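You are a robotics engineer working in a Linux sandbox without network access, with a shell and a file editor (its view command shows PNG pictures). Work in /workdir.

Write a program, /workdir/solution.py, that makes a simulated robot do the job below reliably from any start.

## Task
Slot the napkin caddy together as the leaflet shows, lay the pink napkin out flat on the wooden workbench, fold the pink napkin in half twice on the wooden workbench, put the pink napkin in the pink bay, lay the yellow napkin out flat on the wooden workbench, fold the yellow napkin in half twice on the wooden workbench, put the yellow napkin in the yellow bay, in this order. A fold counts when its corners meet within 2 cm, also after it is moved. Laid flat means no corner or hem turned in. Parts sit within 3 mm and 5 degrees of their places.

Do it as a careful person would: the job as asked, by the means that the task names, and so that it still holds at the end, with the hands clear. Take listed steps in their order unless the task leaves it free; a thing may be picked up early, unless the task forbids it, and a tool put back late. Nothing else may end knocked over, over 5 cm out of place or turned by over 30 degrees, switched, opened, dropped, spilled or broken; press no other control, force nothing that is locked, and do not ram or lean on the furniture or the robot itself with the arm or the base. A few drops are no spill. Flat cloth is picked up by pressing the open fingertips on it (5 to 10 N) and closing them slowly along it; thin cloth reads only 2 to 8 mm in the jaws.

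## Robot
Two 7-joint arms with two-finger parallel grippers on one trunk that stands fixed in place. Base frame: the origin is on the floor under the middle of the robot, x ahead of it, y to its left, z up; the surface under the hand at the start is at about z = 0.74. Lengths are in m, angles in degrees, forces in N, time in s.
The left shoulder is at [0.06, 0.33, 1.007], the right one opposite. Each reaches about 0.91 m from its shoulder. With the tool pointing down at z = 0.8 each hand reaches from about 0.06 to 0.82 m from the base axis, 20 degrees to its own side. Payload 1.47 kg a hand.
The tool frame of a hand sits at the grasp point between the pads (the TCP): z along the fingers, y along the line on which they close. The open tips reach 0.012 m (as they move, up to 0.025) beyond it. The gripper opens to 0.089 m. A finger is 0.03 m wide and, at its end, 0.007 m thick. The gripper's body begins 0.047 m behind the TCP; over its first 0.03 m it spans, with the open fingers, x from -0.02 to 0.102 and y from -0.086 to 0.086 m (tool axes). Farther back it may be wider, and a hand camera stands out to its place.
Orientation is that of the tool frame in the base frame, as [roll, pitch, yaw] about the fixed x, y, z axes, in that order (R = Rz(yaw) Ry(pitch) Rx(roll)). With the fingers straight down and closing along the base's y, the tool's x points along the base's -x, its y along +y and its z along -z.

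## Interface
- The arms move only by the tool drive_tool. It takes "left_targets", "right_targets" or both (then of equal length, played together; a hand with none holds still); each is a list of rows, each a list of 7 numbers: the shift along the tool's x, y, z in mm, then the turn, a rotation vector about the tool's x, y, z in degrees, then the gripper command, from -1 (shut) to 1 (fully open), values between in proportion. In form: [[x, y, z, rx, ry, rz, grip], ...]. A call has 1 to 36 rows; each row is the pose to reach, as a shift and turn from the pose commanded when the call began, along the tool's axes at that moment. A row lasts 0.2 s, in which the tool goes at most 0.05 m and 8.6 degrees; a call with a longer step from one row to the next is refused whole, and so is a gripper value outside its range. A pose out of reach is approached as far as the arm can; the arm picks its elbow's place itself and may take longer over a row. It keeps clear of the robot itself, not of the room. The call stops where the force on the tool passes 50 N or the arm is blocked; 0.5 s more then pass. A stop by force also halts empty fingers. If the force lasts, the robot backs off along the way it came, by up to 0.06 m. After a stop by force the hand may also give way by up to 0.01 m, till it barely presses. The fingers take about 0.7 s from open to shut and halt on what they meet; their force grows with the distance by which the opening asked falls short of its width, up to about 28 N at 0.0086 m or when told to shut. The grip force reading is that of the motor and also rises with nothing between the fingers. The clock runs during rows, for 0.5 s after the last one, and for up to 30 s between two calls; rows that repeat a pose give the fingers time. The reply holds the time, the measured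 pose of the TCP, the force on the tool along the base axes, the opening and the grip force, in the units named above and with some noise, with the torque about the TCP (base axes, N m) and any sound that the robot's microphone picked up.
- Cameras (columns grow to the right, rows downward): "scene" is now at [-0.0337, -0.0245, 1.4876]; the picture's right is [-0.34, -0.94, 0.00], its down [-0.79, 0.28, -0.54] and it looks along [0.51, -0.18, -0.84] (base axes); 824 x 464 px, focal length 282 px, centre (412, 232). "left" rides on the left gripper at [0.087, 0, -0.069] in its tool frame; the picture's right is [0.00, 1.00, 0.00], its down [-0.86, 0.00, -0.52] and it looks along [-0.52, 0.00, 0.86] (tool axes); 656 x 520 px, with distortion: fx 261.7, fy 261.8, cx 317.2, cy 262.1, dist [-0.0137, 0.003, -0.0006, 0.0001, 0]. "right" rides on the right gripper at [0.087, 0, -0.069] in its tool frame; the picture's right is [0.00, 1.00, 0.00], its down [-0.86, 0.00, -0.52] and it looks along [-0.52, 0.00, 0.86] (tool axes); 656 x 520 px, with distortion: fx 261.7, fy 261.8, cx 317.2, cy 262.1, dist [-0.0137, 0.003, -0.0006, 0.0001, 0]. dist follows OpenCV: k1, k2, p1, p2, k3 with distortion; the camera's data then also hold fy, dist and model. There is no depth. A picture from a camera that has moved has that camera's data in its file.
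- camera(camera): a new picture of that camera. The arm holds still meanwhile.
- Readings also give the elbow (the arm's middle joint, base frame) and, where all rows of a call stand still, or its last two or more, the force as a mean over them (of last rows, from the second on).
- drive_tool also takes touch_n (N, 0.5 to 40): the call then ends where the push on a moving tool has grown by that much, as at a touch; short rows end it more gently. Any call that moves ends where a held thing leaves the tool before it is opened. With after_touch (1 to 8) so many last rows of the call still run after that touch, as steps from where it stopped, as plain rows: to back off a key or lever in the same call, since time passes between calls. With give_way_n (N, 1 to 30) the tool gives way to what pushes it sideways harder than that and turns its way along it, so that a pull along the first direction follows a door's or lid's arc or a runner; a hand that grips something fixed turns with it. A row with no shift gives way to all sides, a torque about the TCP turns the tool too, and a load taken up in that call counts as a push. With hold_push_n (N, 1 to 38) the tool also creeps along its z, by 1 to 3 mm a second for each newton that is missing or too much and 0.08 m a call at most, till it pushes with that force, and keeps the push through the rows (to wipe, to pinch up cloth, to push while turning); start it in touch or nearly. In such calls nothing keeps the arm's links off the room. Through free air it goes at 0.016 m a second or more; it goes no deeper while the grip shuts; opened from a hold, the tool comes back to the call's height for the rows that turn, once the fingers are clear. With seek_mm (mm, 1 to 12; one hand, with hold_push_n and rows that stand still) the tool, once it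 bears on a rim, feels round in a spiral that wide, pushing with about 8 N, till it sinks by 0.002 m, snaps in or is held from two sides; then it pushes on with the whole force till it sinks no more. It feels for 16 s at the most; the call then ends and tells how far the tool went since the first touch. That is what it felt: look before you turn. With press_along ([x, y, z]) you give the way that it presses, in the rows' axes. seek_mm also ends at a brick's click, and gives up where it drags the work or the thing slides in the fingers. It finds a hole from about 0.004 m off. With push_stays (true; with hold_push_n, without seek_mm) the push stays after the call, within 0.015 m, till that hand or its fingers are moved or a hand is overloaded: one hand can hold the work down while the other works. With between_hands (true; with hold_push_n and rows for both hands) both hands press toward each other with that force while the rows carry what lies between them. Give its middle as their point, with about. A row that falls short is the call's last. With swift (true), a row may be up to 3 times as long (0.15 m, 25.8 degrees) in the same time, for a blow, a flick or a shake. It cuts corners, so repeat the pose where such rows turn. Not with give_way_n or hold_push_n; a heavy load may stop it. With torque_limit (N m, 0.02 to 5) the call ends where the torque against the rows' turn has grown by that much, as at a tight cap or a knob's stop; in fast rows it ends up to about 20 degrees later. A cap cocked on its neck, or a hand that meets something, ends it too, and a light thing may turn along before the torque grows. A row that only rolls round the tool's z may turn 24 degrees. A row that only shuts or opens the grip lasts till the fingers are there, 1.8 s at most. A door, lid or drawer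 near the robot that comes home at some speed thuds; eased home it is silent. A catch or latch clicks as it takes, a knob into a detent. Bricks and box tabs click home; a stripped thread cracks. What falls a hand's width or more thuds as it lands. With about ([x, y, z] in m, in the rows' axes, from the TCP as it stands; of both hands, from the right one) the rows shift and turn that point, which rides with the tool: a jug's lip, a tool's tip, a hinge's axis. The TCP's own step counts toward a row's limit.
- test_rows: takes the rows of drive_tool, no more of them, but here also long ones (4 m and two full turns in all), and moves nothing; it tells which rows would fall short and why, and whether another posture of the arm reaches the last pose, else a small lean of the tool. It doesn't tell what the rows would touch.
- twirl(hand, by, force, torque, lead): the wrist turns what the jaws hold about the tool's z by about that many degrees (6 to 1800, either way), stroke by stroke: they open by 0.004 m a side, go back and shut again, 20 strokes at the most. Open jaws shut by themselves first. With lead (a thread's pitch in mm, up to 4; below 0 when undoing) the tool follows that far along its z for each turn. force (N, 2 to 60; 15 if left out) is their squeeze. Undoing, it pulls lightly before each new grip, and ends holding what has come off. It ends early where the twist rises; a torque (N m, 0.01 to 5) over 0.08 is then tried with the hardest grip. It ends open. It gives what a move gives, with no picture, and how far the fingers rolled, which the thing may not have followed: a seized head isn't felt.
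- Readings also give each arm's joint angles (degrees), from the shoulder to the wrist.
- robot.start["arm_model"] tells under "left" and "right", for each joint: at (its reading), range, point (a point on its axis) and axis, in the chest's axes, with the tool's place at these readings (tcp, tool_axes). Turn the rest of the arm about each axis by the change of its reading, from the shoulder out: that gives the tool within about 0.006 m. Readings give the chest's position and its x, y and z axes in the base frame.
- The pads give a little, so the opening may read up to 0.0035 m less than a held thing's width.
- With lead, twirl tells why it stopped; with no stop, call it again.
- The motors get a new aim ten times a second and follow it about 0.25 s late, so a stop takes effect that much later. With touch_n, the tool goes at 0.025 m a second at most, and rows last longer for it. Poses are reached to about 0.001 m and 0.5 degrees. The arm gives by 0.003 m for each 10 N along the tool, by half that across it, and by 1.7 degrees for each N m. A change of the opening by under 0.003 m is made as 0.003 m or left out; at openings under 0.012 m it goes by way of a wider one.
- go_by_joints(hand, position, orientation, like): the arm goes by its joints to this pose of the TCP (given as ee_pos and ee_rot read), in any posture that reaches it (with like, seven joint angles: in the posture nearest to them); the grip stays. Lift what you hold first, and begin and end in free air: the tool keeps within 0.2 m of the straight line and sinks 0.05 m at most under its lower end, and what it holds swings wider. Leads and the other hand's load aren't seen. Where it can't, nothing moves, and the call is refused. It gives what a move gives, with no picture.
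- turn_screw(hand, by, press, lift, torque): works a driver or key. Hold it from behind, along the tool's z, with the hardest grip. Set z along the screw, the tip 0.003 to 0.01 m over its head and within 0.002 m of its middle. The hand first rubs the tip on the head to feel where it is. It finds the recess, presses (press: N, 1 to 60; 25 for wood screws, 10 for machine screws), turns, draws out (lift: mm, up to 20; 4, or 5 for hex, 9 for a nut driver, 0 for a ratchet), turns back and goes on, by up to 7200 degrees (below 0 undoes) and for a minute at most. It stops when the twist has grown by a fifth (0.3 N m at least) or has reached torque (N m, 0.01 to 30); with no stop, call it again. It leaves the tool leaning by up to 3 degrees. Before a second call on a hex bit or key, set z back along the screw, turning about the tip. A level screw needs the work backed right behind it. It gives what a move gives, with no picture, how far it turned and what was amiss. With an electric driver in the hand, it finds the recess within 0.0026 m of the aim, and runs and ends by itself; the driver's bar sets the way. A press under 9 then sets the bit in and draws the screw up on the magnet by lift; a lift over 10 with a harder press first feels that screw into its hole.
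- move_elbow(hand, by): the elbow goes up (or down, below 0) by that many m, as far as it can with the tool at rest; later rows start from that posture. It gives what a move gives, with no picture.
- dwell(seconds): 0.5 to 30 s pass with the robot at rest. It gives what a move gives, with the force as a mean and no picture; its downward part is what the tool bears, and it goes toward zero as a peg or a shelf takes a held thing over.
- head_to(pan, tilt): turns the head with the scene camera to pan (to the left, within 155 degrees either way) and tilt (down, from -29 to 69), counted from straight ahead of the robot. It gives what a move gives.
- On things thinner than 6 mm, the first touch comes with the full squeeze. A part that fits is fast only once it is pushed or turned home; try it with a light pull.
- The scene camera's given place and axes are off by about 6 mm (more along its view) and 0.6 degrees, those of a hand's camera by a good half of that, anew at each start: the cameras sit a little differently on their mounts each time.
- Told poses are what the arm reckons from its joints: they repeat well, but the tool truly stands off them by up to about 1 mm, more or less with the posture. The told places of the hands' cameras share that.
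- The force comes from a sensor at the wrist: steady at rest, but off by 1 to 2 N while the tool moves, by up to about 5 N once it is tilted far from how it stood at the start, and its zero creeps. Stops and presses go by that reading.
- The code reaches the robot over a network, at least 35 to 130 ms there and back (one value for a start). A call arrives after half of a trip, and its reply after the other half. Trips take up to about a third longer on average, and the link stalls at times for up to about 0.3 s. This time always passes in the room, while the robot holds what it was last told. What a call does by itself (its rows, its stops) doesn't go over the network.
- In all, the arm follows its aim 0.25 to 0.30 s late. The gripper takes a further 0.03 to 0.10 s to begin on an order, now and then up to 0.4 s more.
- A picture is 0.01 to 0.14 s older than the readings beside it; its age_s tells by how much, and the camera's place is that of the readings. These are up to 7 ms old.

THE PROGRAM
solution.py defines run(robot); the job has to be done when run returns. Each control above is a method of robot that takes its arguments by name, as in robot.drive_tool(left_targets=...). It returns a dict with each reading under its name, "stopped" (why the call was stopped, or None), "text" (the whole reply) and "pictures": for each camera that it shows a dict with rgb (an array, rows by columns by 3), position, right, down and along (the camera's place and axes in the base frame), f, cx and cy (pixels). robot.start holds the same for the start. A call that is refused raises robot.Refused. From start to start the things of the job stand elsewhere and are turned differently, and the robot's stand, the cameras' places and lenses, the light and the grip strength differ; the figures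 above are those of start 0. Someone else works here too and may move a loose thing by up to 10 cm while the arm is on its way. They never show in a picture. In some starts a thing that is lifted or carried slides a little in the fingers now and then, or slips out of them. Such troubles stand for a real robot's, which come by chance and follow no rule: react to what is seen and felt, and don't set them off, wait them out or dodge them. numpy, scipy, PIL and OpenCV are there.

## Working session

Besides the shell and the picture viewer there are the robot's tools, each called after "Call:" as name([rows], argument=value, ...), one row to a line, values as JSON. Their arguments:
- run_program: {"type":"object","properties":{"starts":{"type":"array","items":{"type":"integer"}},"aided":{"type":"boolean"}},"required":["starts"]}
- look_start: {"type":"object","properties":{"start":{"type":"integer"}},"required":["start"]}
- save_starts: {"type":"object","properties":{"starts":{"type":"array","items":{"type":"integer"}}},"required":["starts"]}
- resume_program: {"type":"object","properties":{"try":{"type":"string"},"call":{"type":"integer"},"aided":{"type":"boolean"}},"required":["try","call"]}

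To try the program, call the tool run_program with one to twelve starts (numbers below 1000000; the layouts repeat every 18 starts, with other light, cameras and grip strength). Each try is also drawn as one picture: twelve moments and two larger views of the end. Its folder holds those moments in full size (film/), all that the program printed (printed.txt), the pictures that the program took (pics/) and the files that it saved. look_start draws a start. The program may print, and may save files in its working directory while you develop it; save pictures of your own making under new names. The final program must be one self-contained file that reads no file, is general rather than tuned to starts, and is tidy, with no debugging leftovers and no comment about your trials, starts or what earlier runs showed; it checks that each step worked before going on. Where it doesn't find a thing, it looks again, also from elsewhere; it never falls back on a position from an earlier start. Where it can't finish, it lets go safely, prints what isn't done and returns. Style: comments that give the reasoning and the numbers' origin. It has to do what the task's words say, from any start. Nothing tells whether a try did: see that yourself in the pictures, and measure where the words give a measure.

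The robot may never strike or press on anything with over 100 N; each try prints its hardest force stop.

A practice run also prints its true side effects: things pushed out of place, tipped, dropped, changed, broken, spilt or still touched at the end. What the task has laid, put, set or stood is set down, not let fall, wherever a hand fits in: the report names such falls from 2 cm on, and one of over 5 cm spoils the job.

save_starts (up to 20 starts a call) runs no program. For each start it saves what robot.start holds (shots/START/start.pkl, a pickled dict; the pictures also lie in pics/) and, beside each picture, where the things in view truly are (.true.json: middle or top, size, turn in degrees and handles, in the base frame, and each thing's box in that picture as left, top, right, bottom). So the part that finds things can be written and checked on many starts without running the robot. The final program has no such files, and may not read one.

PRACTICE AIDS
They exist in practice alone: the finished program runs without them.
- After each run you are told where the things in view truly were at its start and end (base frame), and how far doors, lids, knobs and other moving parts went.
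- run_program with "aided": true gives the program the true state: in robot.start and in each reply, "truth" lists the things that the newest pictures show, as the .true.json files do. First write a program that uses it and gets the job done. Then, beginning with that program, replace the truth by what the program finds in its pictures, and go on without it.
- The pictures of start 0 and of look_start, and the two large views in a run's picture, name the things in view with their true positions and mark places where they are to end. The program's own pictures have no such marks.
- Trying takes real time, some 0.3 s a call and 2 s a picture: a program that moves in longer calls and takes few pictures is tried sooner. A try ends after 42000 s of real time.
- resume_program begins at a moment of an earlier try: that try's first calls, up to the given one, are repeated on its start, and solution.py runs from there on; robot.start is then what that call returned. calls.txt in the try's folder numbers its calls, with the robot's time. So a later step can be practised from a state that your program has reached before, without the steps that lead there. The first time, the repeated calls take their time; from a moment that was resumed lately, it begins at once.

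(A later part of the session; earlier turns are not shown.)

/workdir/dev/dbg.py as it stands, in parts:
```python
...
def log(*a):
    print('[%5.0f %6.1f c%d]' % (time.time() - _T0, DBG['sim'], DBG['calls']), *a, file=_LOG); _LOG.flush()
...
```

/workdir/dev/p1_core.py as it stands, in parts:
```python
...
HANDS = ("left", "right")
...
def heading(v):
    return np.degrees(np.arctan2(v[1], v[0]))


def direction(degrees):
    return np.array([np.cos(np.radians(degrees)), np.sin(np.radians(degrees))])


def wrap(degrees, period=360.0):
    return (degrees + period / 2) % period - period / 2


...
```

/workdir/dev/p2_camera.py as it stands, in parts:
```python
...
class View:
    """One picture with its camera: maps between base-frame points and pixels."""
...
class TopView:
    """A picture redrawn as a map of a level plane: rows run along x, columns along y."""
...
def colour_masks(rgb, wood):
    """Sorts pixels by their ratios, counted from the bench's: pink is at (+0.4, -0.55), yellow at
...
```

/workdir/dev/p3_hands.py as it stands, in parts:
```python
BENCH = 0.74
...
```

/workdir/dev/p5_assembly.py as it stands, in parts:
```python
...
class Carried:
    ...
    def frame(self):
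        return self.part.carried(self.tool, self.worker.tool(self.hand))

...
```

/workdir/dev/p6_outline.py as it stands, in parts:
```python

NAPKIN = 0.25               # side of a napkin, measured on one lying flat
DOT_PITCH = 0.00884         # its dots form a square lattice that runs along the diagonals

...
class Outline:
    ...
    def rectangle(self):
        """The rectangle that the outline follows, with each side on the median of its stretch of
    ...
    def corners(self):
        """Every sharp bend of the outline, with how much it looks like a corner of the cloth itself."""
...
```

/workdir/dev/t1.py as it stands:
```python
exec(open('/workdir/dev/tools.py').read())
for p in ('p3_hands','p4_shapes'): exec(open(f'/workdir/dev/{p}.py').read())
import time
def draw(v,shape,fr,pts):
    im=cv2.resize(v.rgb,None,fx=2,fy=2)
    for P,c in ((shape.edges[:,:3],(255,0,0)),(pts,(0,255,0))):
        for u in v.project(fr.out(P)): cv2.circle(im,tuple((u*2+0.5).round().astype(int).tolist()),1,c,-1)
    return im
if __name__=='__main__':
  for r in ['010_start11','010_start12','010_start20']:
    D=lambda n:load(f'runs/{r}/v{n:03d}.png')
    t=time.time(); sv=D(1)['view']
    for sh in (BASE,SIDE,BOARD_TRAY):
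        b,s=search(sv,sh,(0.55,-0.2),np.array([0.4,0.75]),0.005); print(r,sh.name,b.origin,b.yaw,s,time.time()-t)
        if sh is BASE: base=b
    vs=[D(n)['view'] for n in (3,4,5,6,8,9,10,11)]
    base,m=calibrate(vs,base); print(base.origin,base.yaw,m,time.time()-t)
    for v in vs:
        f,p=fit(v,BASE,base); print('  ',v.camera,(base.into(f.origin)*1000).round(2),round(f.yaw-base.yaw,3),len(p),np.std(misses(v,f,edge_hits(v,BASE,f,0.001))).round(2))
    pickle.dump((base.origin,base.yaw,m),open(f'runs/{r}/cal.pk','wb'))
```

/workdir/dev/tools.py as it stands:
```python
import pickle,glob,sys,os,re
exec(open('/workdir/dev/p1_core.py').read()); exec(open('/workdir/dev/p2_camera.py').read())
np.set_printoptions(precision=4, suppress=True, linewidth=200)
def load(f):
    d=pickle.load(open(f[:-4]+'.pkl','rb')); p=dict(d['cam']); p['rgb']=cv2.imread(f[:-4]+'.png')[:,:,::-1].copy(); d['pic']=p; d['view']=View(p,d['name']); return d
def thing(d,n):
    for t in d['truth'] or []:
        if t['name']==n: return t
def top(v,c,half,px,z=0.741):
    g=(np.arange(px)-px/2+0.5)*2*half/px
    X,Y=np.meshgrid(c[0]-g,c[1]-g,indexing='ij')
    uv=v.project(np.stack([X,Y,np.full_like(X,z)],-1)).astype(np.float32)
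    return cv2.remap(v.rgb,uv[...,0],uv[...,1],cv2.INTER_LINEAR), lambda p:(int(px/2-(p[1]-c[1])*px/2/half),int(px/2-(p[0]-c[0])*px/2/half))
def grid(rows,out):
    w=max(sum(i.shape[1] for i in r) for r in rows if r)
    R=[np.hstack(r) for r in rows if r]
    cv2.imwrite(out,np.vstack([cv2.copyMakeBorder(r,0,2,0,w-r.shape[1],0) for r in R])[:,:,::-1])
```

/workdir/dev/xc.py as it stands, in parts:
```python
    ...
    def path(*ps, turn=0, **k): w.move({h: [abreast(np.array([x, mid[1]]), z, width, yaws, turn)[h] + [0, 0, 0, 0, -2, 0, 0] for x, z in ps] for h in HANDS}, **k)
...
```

View /workdir/dev/v.png

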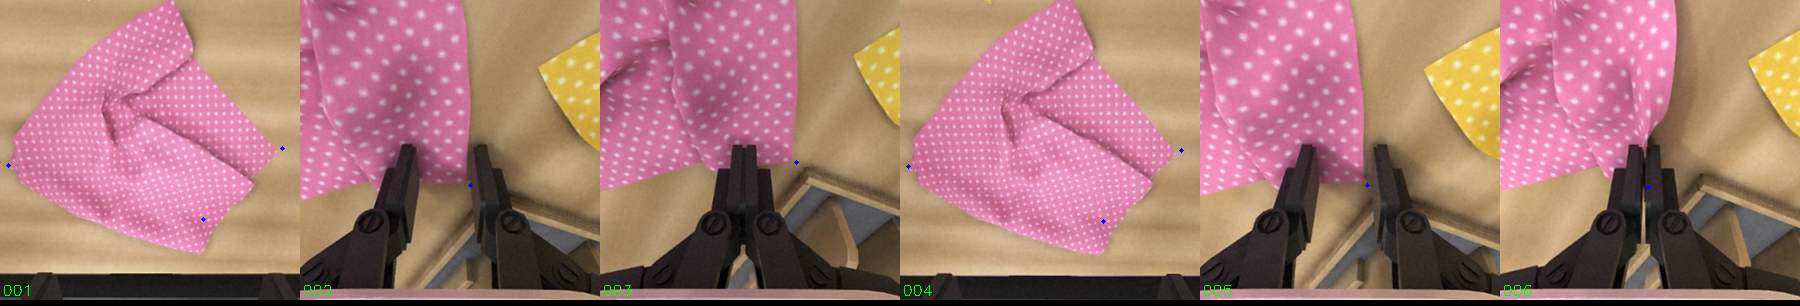

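```bash
cd /workdir; grep -h PAR runs/017_*/log.txt | cut -c20-120 | sed 's/np.float64//g' | tr '\n' ' '; cp dev/p7_cloth.py dev/old_p7.py
python3 - <<'E'
import re
s=open('/workdir/dev/p6_outline.py').read()
s=s.replace('''NAPKIN = 0.25               # side of a napkin, measured on one lying flat
''','''NAPKIN = 0.2555             # side of a napkin, measured on one lying flat
''')
s+='''

class Rectangle:
    """A flat or folded napkin: its middle, its size along its axes, and their yaw nearest to a guess."""

    def __init__(self, outline, yaw):
        corners, self.gaps = outline.rectangle()
        sides = np.roll(corners, -1, 0) - corners
        turns = np.array([wrap(heading(side) - yaw, 90) for side in sides])
        self.yaw = yaw + np.average(turns, weights=np.linalg.norm(sides, axis=1))
        self.ahead, self.left = direction(self.yaw), direction(self.yaw + 90)
        self.middle = corners.mean(0)
        axes = np.column_stack([self.ahead, self.left])
        self.size = 2 * np.abs((corners - self.middle) @ axes).mean(0)
        beyond = (np.abs((outline.points - self.middle) @ axes) - self.size / 2).max(1)
        self.bulge, self.dent = beyond.max(), -beyond.min()
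        log('RECT', self.middle, round(self.yaw, 1), (self.size * 1000).round(1), (self.gaps * 1000).round(1), round(self.bulge * 1000, 1), round(self.dent * 1000, 1))

    def fits(self, size, under, over, rough):
        """True if no side is more than under or over a size, and the outline strays by no more than rough."""
        off = self.size - size
        return off.min() > -under and off.max() < over and max(self.gaps.max(), self.bulge, self.dent) < rough


def bench_edge(top, outward):
    """The edge of the bench's top that faces along a base axis, as a point and its outward normal, or None.
    Red less blue is over twice as high on the wood as on the floor, also where the wood is overexposed."""
    masks = colour_masks(top.rgb, top.wood)
    warmth = ndimage.gaussian_filter(top.rgb[..., 0].astype(float) - top.rgb[..., 2], 1)
    labels, count = ndimage.label(top.seen & (warmth > 0.58 * np.median(warmth[masks["wood"] & top.seen])))
    if count == 0:
        return None
    bench = labels == np.bincount(labels.ravel())[1:].argmax() + 1
    depth = np.where(bench, top.grid @ outward, -np.inf)
    last = bench & (depth == depth.max(np.abs(outward).argmax(), keepdims=True))
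    hidden = ndimage.binary_opening(masks["pink"] | masks["yellow"]) | ~top.seen
    points = top.grid[last & ~ndimage.binary_dilation(hidden, iterations=4, border_value=1)]
    inliers = points
    for tolerance in (0.01, 0.004, 0.002):
        if len(inliers) < 50:
            return None
        line = cv2.fitLine(inliers.astype(np.float32) * 1000, cv2.DIST_L1, 0, 0.01, 0.001).ravel().astype(float)
        point, normal = line[2:] / 1000, np.array([line[1], -line[0]])
        inliers = points[np.abs((points - point) @ normal) < tolerance]
    normal *= np.sign(normal @ outward)
    return (point + top.cell / 2 * normal, normal) if normal @ outward > 0.95 and len(inliers) > len(points) / 2 else None
'''
open('/workdir/dev/p6_outline.py','w').write(s)
E
cat > dev/lib.py <<'E'
__name__='x'; exec(open('/workdir/dev/t1.py').read()); log=lambda *a:None; state=peek=log
import os
for p in ('p5_assembly','p6_outline','p7_flatten','p8_fold'):
    if os.path.exists(f'/workdir/dev/{p}.py'): exec(open(f'/workdir/dev/{p}.py').read())
class W: pass
def mounts(run):
    l=[x for x in open(run+'/log.txt') if ' CAL ' in x][-1]; a=re.findall(r'array\(\[([^\]]*)\]',l)
    return {h:np.array([float(v) for v in x.split(',')]) for h,x in zip(HANDS,a)}
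def cview(run,n,m=None):
    d=load(f'{run}/v{n:03d}.png'); m=m or mounts(run); d['view']=View(d['pic'],d['name'],m.get(d['name'],np.zeros(6))); return d
LEFT=[.308,.408,.558,.558,.408,.408,.408,.458,.458,.458,.458,.408,.258,.508,.458,.408,.458,.458]
X0=[.25,.25,.25,.3,.25,.25,.25,.25,.2,.2,.2,.2,.2,.25,.3,.25,.2,.2]
E
cat > /tmp/e.py <<'E'
exec(open('/workdir/dev/lib.py').read())
for r in sorted(glob.glob('/workdir/runs/017_*')):
    n=int(r.split('start')[1])%18
    for k in (13,15,16,17,18,19,20,21):
        if not os.path.exists(f'{r}/v{k:03d}.png'): continue
        d=cview(r,k); v=d['view']
        if d['name']!='left' or v.frame.origin[2]<1.0: continue
        top=TopView(v,v.frame.xy,np.array([0.3,0.45]),BENCH,0.002 if k==13 else 0.001)
        a=bench_edge(top,np.array([-1.,0])); b=bench_edge(top,np.array([0.,1]))
        print(n,k,v.frame.origin.round(2),'near',a and (round((a[0][0]-X0[n])*1000,1),round(wrap(heading(a[1])-180),2)),'left',b and (round((b[0][1]-LEFT[n])*1000,1),round(heading(b[1])-90,2)))
E
python3 /tmp/e.py | sed 's/np.float64//g'
```

```text
AR {'lays': 7, 'rel': (0.79), 'arch': (0.06), 'drop': (0.012), 'at': np AR {'lays': 7, 'rel': (0.79), 'arch': (0.085), 'drop': (0.012), 'at': n AR {'lays': 7, 'rel': (0.79), 'arch': (0.06), 'drop': (0.022), 'at': np AR {'lays': 7, 'rel': (0.79), 'arch': (0.085), 'drop': (0.012), 'at': n AR {'lays': 7, 'rel': (0.778), 'arch': (0.085), 'drop': (0.012), 'at':  AR {'lays': 7, 'rel': (0.778), 'arch': (0.06), 'drop': (0.012), 'at': n AR {'lays': 7, 'rel': (0.79), 'arch': (0.06), 'drop': (0.012), 'at': np AR {'lays': 7, 'rel': (0.79), 'arch': (0.06), 'drop': (0.012), 'at': np 0 13 [ 0.4  -0.03  1.24] near ((-0.8), (-0.2)) left ((2.4), (0.0))
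0 15 [0.46 0.25 1.14] near ((0.8), (-0.15)) left ((1.9), (-0.0))
0 16 [ 0.39 -0.03  1.14] near ((-0.0), (-0.0)) left ((2.1), (-0.0))
0 17 [ 0.39 -0.03  1.14] near ((-0.3), (-0.0)) left ((2.0), (-0.0))
0 19 [ 0.39 -0.03  1.14] near ((0.0), (-0.0)) left ((1.5), (-0.0))
0 21 [ 0.39 -0.03  1.14] near ((-0.6), (-0.1)) left ((2.0), (0.2))
1 13 [0.4  0.07 1.25] near ((-2.9), (-0.0)) left ((1.2), (0.0))
1 15 [0.62 0.24 1.15] near None left ((1.4), (-0.0))
1 16 [0.4  0.07 1.25] near ((-1.7), (-0.1)) left ((1.5), (0.0))
1 17 [0.6  0.23 1.15] near None left ((1.7), (0.0))
1 18 [0.4  0.07 1.25] near ((-2.3), (-0.0)) left ((1.8), (-0.0))
1 20 [0.45 0.25 1.15] near ((-2.0), (-0.0)) left ((1.8), (0.0))
1 21 [0.38 0.07 1.15] near ((-2.3), (-0.0)) left ((1.5), (0.0))
2 13 [0.4  0.22 1.24] near ((-3.5), (0.0)) left ((5.9), (-0.39))
2 15 [0.43 0.43 1.14] near ((-4.0), (0.0)) left ((3.2), (-0.21))
2 16 [0.39 0.22 1.14] near ((-3.7), (0.0)) left ((4.9), (-0.0))
2 18 [0.39 0.22 1.14] near ((-3.6), (0.0)) left ((5.0), (-0.27))
2 19 [0.39 0.22 1.14] near ((-3.2), (0.0)) left ((4.8), (-0.23))
2 21 [0.39 0.22 1.14] near ((-3.3), (0.0)) left ((4.5), (0.0))
5 13 [0.39 0.07 1.23] near ((-2.1), (-0.0)) left ((0.8), (-0.41))
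5 15 [0.41 0.31 1.13] near ((-2.2), (-0.3)) left ((2.4), (-0.23))
5 16 [0.39 0.21 1.13] near ((-3.4), (-0.25)) left ((1.1), (-0.23))
5 17 [0.38 0.21 1.13] near ((-3.5), (-0.24)) left ((0.8), (-0.23))
5 19 [0.38 0.21 1.13] near ((-2.7), (-0.26)) left ((0.4), (0.0))
5 21 [0.39 0.21 1.13] near ((-3.1), (-0.25)) left ((0.3), (-0.24))
8 13 [0.4  0.15 1.24] near ((-6.3), (-0.0)) left ((1.2), (-0.33))
11 13 [0.4  0.07 1.24] near ((-0.1), (-0.19)) left ((2.8), (-0.0))
11 15 [0.47 0.21 1.14] near ((-1.7), (0.0)) left ((2.0), (-0.0))
11 16 [0.4  0.07 1.24] near ((-0.5), (-0.09)) left ((1.6), (-0.0))
11 17 [0.47 0.21 1.14] near ((-0.9), (-0.0)) left ((2.4), (-0.18))
11 18 [0.4  0.07 1.24] near ((-1.1), (-0.11)) left ((2.4), (-0.16))
11 20 [0.29 0.27 1.14] near ((-1.1), (-0.0)) left ((2.1), (0.0))
11 21 [0.34 0.07 1.14] near ((-0.6), (-0.09)) left ((1.4), (-0.23))
12 13 [ 0.4  -0.06  1.25] near ((-0.7), (0.0)) left ((2.8), (0.0))
12 15 [0.57 0.11 1.15] near None left ((2.8), (-0.0))
12 16 [ 0.4  -0.06  1.25] near ((-1.9), (0.0)) left ((4.2), (-0.0))
12 18 [0.39 0.1  1.15] near ((-0.9), (-0.0)) left ((3.4), (0.18))
12 19 [ 0.34 -0.05  1.15] near ((-1.0), (0.0)) left ((3.2), (-0.0))
12 20 [ 0.34 -0.05  1.14] near ((-1.1), (0.0)) left ((3.4), (-0.0))
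12 21 [ 0.34 -0.05  1.15] near ((-1.5), (0.0)) left ((3.0), (0.0))
14 13 [0.4  0.12 1.24] near ((-2.1), (-0.0)) left ((2.7), (-0.46))
14 15 [0.51 0.34 1.14] near ((-2.4), (-0.25)) left ((2.2), (-0.19))
14 16 [0.44 0.12 1.14] near ((-1.2), (-0.0)) left ((2.8), (-0.0))
14 18 [0.44 0.12 1.14] near ((-1.1), (-0.09)) left ((2.6), (0.0))
14 20 [0.44 0.12 1.14] near ((-1.3), (-0.1)) left ((2.3), (-0.0))
```

```bash
cd /workdir; ls; ls dev; wc -l dev/p*.py dev/xc.py dev/exp45.py dev/dbg.py; cat dev/p1_core.py
```

```text
dev
pics
runs
shots
solution.py
start0
all0.png
all1.png
b9.sh
base0.py
build.sh
dbg.py
evalc.py
exp1.py
exp2.py
exp3.py
exp4.py
exp45.py
exp5.py
exp6.py
exp7.py
exp8.py
exp9.py
lib.py
m1.py
m2.py
m3.py
m4.py
mont.py
multi.sh
old_p7.py
p1_core.py
p2_camera.py
p3_hands.py
p4_shapes.py
p5_assembly.py
p6_outline.py
p7_cloth.py
sheet.py
show.py
t1.py
t2.py
t3.py
t4.py
t5.py
tools.py
v.png
v2.png
xc.py
xlib.py
  172 dev/p1_core.py
  128 dev/p2_camera.py
   84 dev/p3_hands.py
  170 dev/p4_shapes.py
  345 dev/p5_assembly.py
  163 dev/p6_outline.py
  286 dev/p7_cloth.py
  131 dev/xc.py
   24 dev/exp45.py
   44 dev/dbg.py
 1547 total
import itertools

import cv2
import numpy as np
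from scipy import ndimage
from scipy.optimize import least_squares
from scipy.spatial import cKDTree
from scipy.spatial.transform import Rotation

HANDS = ("left", "right")
SHOULDER = {"left": np.array([0.06, 0.33]), "right": np.array([0.06, -0.33])}
FULL_GAP = 0.089                            # the gripper's widest opening
TIP_REACH = 0.025                           # beyond the TCP, at all openings up to 0.04
CAMERA_IN_TOOL = np.array([0.087, 0.0, -0.069])
FINGERS_DOWN = np.diag([-1.0, 1.0, -1.0])   # tool axes at yaw 0: the camera is on the robot's side
KEEP = np.nan                               # in a pose: leave this number as it is


class Failed(Exception):
    """A step that could not be done; the message says which."""


def unit(v):
    return np.asarray(v, float) / max(np.linalg.norm(v), 1e-12)


def heading(v):
    return np.degrees(np.arctan2(v[1], v[0]))


def direction(degrees):
    return np.array([np.cos(np.radians(degrees)), np.sin(np.radians(degrees))])


def wrap(degrees, period=360.0):
    return (degrees + period / 2) % period - period / 2


def turn_z(degrees):
    return Rotation.from_euler("z", degrees, degrees=True).as_matrix()


def pose(xy=(KEEP, KEEP), z=KEEP, yaw=KEEP, pitch=KEEP, roll=KEEP, gap=KEEP):
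    """A hand's pose as 7 numbers. Yaw is not wrapped, so that it also tells the wrist's winding;
    pitch leans the fingers to the camera's side, roll along the closing line; gap 0 is shut."""
    return np.array([xy[0], xy[1], z, yaw, pitch, roll, gap], float)


def tool_axes(q):
    return Rotation.from_euler("ZYX", [q[3], q[4], -q[5]], degrees=True).as_matrix() @ FINGERS_DOWN


def wrist_middle(hand, xy):
    """The yaw at which the last joint is in the middle of its range: camera away from the shoulder."""
    return heading(np.asarray(xy[:2]) - SHOULDER[hand]) + (180.0 if hand == "left" else -180.0)


class Arms:
    """Moves the hands through poses in the base frame and keeps the newest readings."""

    def __init__(self, robot):
        self.robot = robot
        self.reading = robot.start if "left_ee_pos" in robot.start else robot.dwell(seconds=0.5)
        self.gap = {h: self.opening(h) * (self.opening(h) > 0.012) for h in HANDS}
        self.aim = {h: self.at(h) for h in HANDS}

    def opening(self, hand):
        return self.reading[hand + "_opening"]

    def force(self, hand):
        return np.array(self.reading.get(hand + "_mean force", self.reading[hand + "_contact_force"]))

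    def torque(self, hand):
        return np.array(self.reading[hand + "_ft_torque"])

    def axes(self, hand):
        return Rotation.from_euler("xyz", self.reading[hand + "_ee_rot"], degrees=True).as_matrix()

    def at(self, hand):
        """The measured pose, with the yaw unwrapped by the last joint's angle."""
        place = np.array(self.reading[hand + "_ee_pos"])
        yaw, pitch, roll = Rotation.from_matrix(self.axes(hand) @ FINGERS_DOWN).as_euler("ZYX", degrees=True)
        wrist = self.reading[hand + "_joint angles"][6]
        near = wrist_middle(hand, place) + (wrist if hand == "left" else -wrist)
        return pose(place, place[2], near + wrap(yaw - near), pitch, -roll, self.gap[hand])

    def arrived(self, hand, planned=None):
        """Keeps track of the commanded pose, from which rows count. The tool lands up to 0.5 mm and
        0.25 degrees beside it, anew each time, so the readings only correct it by a third."""
        self.aim[hand] = self.at(hand)
        if planned is not None:
            off = self.aim[hand] - planned
            if np.abs(off[:3]).max() < 0.0015 and np.abs(off[3:6]).max() < 0.7:
                self.aim[hand] = planned + off / 3

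    def rows(self, hand, poses):
        origin, axes = self.aim[hand][:3], tool_axes(self.aim[hand])
        return [[*(axes.T @ (q[:3] - origin) * 1000),
                 *Rotation.from_matrix(axes.T @ tool_axes(q)).as_rotvec(degrees=True),
                 float(np.clip(2 * q[6] / FULL_GAP - 1, -1, 1))] for q in poses]

    def sample(self, paths, step, turn):
        """Cuts the hands' paths into rows that are played together. The gap changes at the
        start of a leg, since in-between openings under 12 mm make the fingers open again."""
        last = {h: self.aim[h] for h in paths}
        samples = {h: [] for h in paths}
        for leg in zip(*paths.values()):
            goal = {h: np.where(np.isnan(q), last[h], q) for h, q in zip(paths, leg)}
            change = [goal[h] - last[h] for h in paths]
            count = max(max(np.linalg.norm(d[:3]) / step, np.linalg.norm(d[3:6]) / turn) for d in change)
            count = max(1, int(np.ceil(count - 1e-6)))
            for h in paths:
                part = np.linspace(last[h], goal[h], count + 1)[1:]
                part[:, 6] = goal[h][6]
                samples[h].extend(part)
            last = goal
        return samples

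    def move(self, paths, step=0.04, turn=7.0, again=True, **options):
        """Plays {hand: [poses]}; step and turn are per row of 0.2 s. Returns why it stopped, or None."""
        samples = self.sample(paths, step, turn)
        total = len(next(iter(samples.values())))
        # A call has 36 rows, and its rotation vectors are only safe up to half a turn.
        chunk = 36 if turn <= 8 else 7
        for first in range(0, total, chunk):
            part = {h: samples[h][first:first + chunk] for h in paths}
            self.reading = self.robot.drive_tool(**{h + "_targets": self.rows(h, part[h]) for h in paths}, **options)
            for h in paths:
                self.gap[h] = part[h][-1][6]
                self.arrived(h, None if self.reading["stopped"] else part[h][-1])
            if self.reading["stopped"]:
                return self.reading["stopped"]
        # After a press the commanded pose lies some mm inside the work, so the next move falls short once.
        ends = {h: [samples[h][-1]] for h in paths}
        if again and not options and any(np.linalg.norm(self.aim[h][:3] - ends[h][0][:3]) > 0.003 for h in paths):
            return self.move(ends, again=False)
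        return None

    def go(self, hand, *poses, **options):
        return self.move({hand: poses}, **options)

    def shift(self, hand, by, **options):
        goal = self.aim[hand].copy()
        goal[:3] += by
        return self.go(hand, goal, **options)

    def still(self, gaps, **options):
        """Rows that stand still and only set the gaps: {hand: [gap, ...]}."""
        rows = {h + "_targets": [[0] * 6 + [float(np.clip(2 * g / FULL_GAP - 1, -1, 1))] for g in gaps[h]] for h in gaps}
        self.reading = self.robot.drive_tool(**rows, **options)
        for h in gaps:
            self.gap[h] = self.aim[h][6] = gaps[h][-1]
            self.arrived(h, None if options else self.aim[h])
        return self.reading["stopped"]

    def swing(self, hand, goal):
        """To a pose by the joints, elbow straight up. Rows alone let the elbow wander, and near the
        shoulder that can leave the first joint at its end."""
        mirror = 1 if hand == "right" else -1
        like = [mirror * heading(goal[:2] - SHOULDER[hand]), 20, 0, 100, 0, 70, mirror * (wrist_middle(hand, goal) - goal[3])]
        turn = Rotation.from_matrix(tool_axes(goal)).as_euler("xyz", degrees=True)
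        try:
            self.reading = self.robot.go_by_joints(hand=hand, position=goal[:3].tolist(), orientation=turn.tolist(), like=like)
            self.arrived(hand, np.append(goal[:6], self.gap[hand]))
        except self.robot.Refused:
            self.go(hand, goal)

    def rest(self, seconds=0.5):
        self.reading = self.robot.dwell(seconds=seconds)

    def picture(self, camera):
        return self.robot.camera(camera=camera)["pictures"][camera]
```

```bash
cd /workdir; cat dev/p2_camera.py dev/p3_hands.py
```

```text
class Frame:
    """A rigid placement: an origin and three axes (columns) in the base frame."""

    def __init__(self, origin, axes):
        self.origin, self.axes = np.array(origin, float), axes

    @classmethod
    def level(cls, xy, z, yaw):
        return cls([xy[0], xy[1], z], turn_z(yaw))

    @property
    def xy(self):
        return self.origin[:2]

    @property
    def yaw(self):
        return heading(self.axes[:, 0])

    def out(self, local):
        return self.origin + np.asarray(local, float) @ self.axes.T

    def into(self, points):
        return (np.asarray(points, float) - self.origin) @ self.axes

    def nudged(self, six):
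        """Shifted (mm) and turned (degrees) along and about its own axes."""
        return Frame(self.out(np.asarray(six[:3]) / 1000), self.axes @ Rotation.from_rotvec(six[3:], degrees=True).as_matrix())

    def carried(self, before, after):
        """Where this frame gets to if it rides on something that goes from before to after."""
        return Frame(after.out(before.into(self.origin)), after.axes @ before.axes.T @ self.axes)


class View:
    """One picture with its camera: maps between base-frame points and pixels."""

    def __init__(self, picture, camera="scene", mount=np.zeros(6)):
        self.rgb, self.camera = picture["rgb"], camera
        axes = np.column_stack([picture["right"], picture["down"], picture["along"]])
        self.told = Frame(picture["position"], Rotation.from_matrix(axes).as_matrix())
        self.frame = self.told.nudged(mount)
        self.lens = np.array([[picture["f"], 0, picture["cx"]], [0, picture.get("fy", picture["f"]), picture["cy"]], [0, 0, 1]])
        self.dist = np.array(picture.get("dist", np.zeros(5)), float)
        self.smooth = cv2.GaussianBlur(self.rgb.astype(np.float32), (0, 0), 0.7)
        self.wood = wood_hue(self.rgb)

    def project(self, points):
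        local = self.frame.into(points)
        depth = np.maximum(local[..., 2], 1e-4)
        x, y = np.clip(local[..., 0] / depth, -2, 2), np.clip(local[..., 1] / depth, -2, 2)
        k1, k2, p1, p2, k3 = self.dist
        r2 = x * x + y * y
        radial = 1 + r2 * (k1 + r2 * (k2 + r2 * k3))
        u = x * radial + 2 * p1 * x * y + p2 * (r2 + 2 * x * x)
        v = y * radial + p1 * (r2 + 2 * y * y) + 2 * p2 * x * y
        return np.stack([u * self.lens[0, 0] + self.lens[0, 2], v * self.lens[1, 1] + self.lens[1, 2]], -1)

    def sees(self, pixels):
        """True where a pixel is in the picture and clear of the hand's own wide-open fingers."""
        u, v = pixels[..., 0], pixels[..., 1]
        inside = (u > 1) & (v > 1) & (u < self.rgb.shape[1] - 2) & (v < self.rgb.shape[0] - 2)
        if self.camera == "scene":
            return inside
        # The open fingers rise from row 440 to row 295, 85 to 190 px either side of the middle.
        side = np.abs(u - self.lens[0, 2])
        return inside & (v < 440) & ((v < 290) | (side < 75) | (side > 150 + 1.1 * (v - 290)))

    def rays(self, pixels):
        flat = cv2.undistortPoints(np.asarray(pixels, float).reshape(-1, 1, 2), self.lens, self.dist).reshape(-1, 2)
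        return np.column_stack([flat, np.ones(len(flat))]) @ self.frame.axes.T

    def on_plane(self, pixels, z):
        rays = self.rays(pixels)
        return self.frame.origin + rays * ((z - self.frame.origin[2]) / rays[:, 2])[:, None]


class TopView:
    """A picture redrawn as a map of a level plane: rows run along x, columns along y."""

    def __init__(self, view, centre, half, z, cell=0.001):
        self.cell, self.z = cell, z
        self.corner = np.asarray(centre[:2]) - half
        count = (2 * np.broadcast_to(half, 2) / cell).astype(int)
        grid = self.place(np.moveaxis(np.indices(count), 0, -1))
        pixels = view.project(np.dstack([grid, np.full(count, z)])).astype(np.float32)
        self.rgb = cv2.remap(view.rgb, pixels[..., 0], pixels[..., 1], cv2.INTER_CUBIC)
        self.seen = view.sees(pixels)
        self.wood = view.wood
        self.grid = grid

    def place(self, cells):
        return self.corner + np.asarray(cells) * self.cell

    def sample(self, image, places):
        cells = (np.asarray(places) - self.corner) / self.cell
        return ndimage.map_coordinates(image.astype(np.float32), np.moveaxis(cells, -1, 0), order=1)


def hues(rgb, blur=0.8):
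    """Log ratios red/green and green/blue: shade leaves them alone, a colour cast only shifts them."""
    logs = np.log(cv2.GaussianBlur(rgb.astype(np.float32), (0, 0), blur) + 4.0)
    return logs[..., 0] - logs[..., 1], logs[..., 1] - logs[..., 2]


def wood_hue(rgb):
    """The bench's two ratios and its brightness in this picture; it is the commonest tan thing in view."""
    red, green = hues(rgb)
    tan = (red > 0.05) & (red < 0.4) & (green > 0.18) & (green < 0.58) & (rgb.max(2) > 60)
    if tan.sum() < 500:
        return 0.2, 0.37, 130.0
    return np.median(red[tan]), np.median(green[tan]), np.median(rgb[..., 1][tan])


def colour_masks(rgb, wood):
    """Sorts pixels by their ratios, counted from the bench's: pink is at (+0.4, -0.55), yellow at
    (0, +0.5), teal at (-1, -0.3), white and grey at (-0.18, -0.31). The cuts lie half way."""
    red, green = hues(rgb)
    red, green, light = red - wood[0], green - wood[1], rgb[..., 1] / wood[2]
    lit = rgb.max(2) > 30
    plain = lit & (np.abs(red + 0.18) < 0.13) & (np.abs(green + 0.33) < 0.17)
    return {"pink": lit & (red - green > 0.45) & (red > 0.08),
            "yellow": lit & (red - green < -0.25) & (red > -0.2) & (green > 0.22),
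            "teal": lit & (red < -0.55) & (green < 0),
            "wood": lit & (np.abs(red) < 0.13) & (np.abs(green) < 0.17),
            "white": plain & (light > 0.95),
            "grey": plain & (light <= 0.95)}


BENCH = 0.74
TRAVEL_Z = 0.93             # a board in the hand then clears the divider's top (0.848) by 15 mm
PARKING = {"left": pose((0.27, 0.47), 1.0, 110.0, 0, 0), "right": pose((0.27, -0.55), 1.0, -110.0, 0, 0)}


def other(hand):
    return HANDS[hand == "left"]


def reach_left(hand, q):
    """Metres of reach to spare. From the arm model: the wrist's centre is 0.247 behind the TCP and
    0.076 beside the tool's axis, and upper arm and forearm span 0.645."""
    along = tool_axes(q)[:, 2]
    wrist = q[:3] - 0.247 * along - [*SHOULDER[hand], 1.007]
    return 0.645 - np.hypot(np.linalg.norm(wrist - (wrist @ along) * along) - 0.076, wrist @ along)


def room_left(hand, q):
    """Metres to spare toward the shoulder: the elbow folds no further than to 0.18 from it at the
    bench's level, and to 0.12 at 0.3 above."""
    wrist = q[:2] - 0.247 * tool_axes(q)[:2, 2]
    return np.linalg.norm(wrist - SHOULDER[hand]) - np.interp(q[2], (0.766, 1.05), (0.18, 0.12))


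def reachable(hand, q, room=0.005):
    return reach_left(hand, q) > 0.008 and room_left(hand, q) > room and abs(q[3] - wrist_middle(hand, q)) < 168


def wound(hand, xy, yaw, period=360.0):
    """Of the yaws that differ by whole periods, the one that leaves the wrist most room."""
    middle = wrist_middle(hand, xy)
    return middle + wrap(yaw - middle, period)


def look_pose(hand, xy, height, yaw, pitch=13.0):
    """The camera above a place, or as near to that as the arm gets. Leaning by 13 degrees puts
    the place in the middle of that part of the picture which the fingers leave free."""
    q = pose(xy, BENCH + height, yaw, pitch, 0, FULL_GAP)
    q[:3] -= tool_axes(q) @ CAMERA_IN_TOOL
    while reach_left(hand, q) < 0.015:
        q[:2] += 0.01 * unit(SHOULDER[hand] - q[:2])
    return q


class Worker(Arms):
    """The arms with their cameras, and what has been learnt about the bench so far."""

    def __init__(self, robot):
        super().__init__(robot)
        self.mounts = {camera: np.zeros(6) for camera in (*HANDS, "scene")}
        self.parked = set()
        self.caddy = None
        self.last_seen = {}

    def tool(self, hand):
        return Frame(self.at(hand)[:3], self.axes(hand))

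    def view(self, camera):
        return View(self.picture(camera), camera, self.mounts[camera])

    def travel(self, goals, height=TRAVEL_Z):
        """Empty hands go up, across and down to {hand: pose}."""
        self.parked -= set(goals)
        far = [h for h, q in goals.items() if np.linalg.norm(q[:2] - self.aim[h][:2]) > 0.1 or abs(q[3] - self.aim[h][3]) > 40]
        low = [h for h in goals if self.aim[h][2] < (height if h in far else min(height, goals[h][2])) - 0.01]
        if low:
            self.move({h: [pose(z=height)] for h in low})
        for h in far:
            self.swing(h, np.where(np.arange(7) == 2, max(height, goals[h][2]), goals[h]))
        return self.move({h: [pose(q, max(q[2], self.aim[h][2]), *q[3:]), q, q] for h, q in goals.items()})

    def park(self, *hands):
        goals = {h: PARKING[h] for h in hands if h not in self.parked}
        if goals:
            self.travel(goals)
            self.parked |= set(goals)

    def look(self, hand, xy, height, yaw, pitch=13.0):
        """A picture from above a place, with the other hand out of the way."""
        self.park(other(hand))
        self.travel({hand: look_pose(hand, xy, height, yaw, pitch)})
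        return self.view(hand)
```

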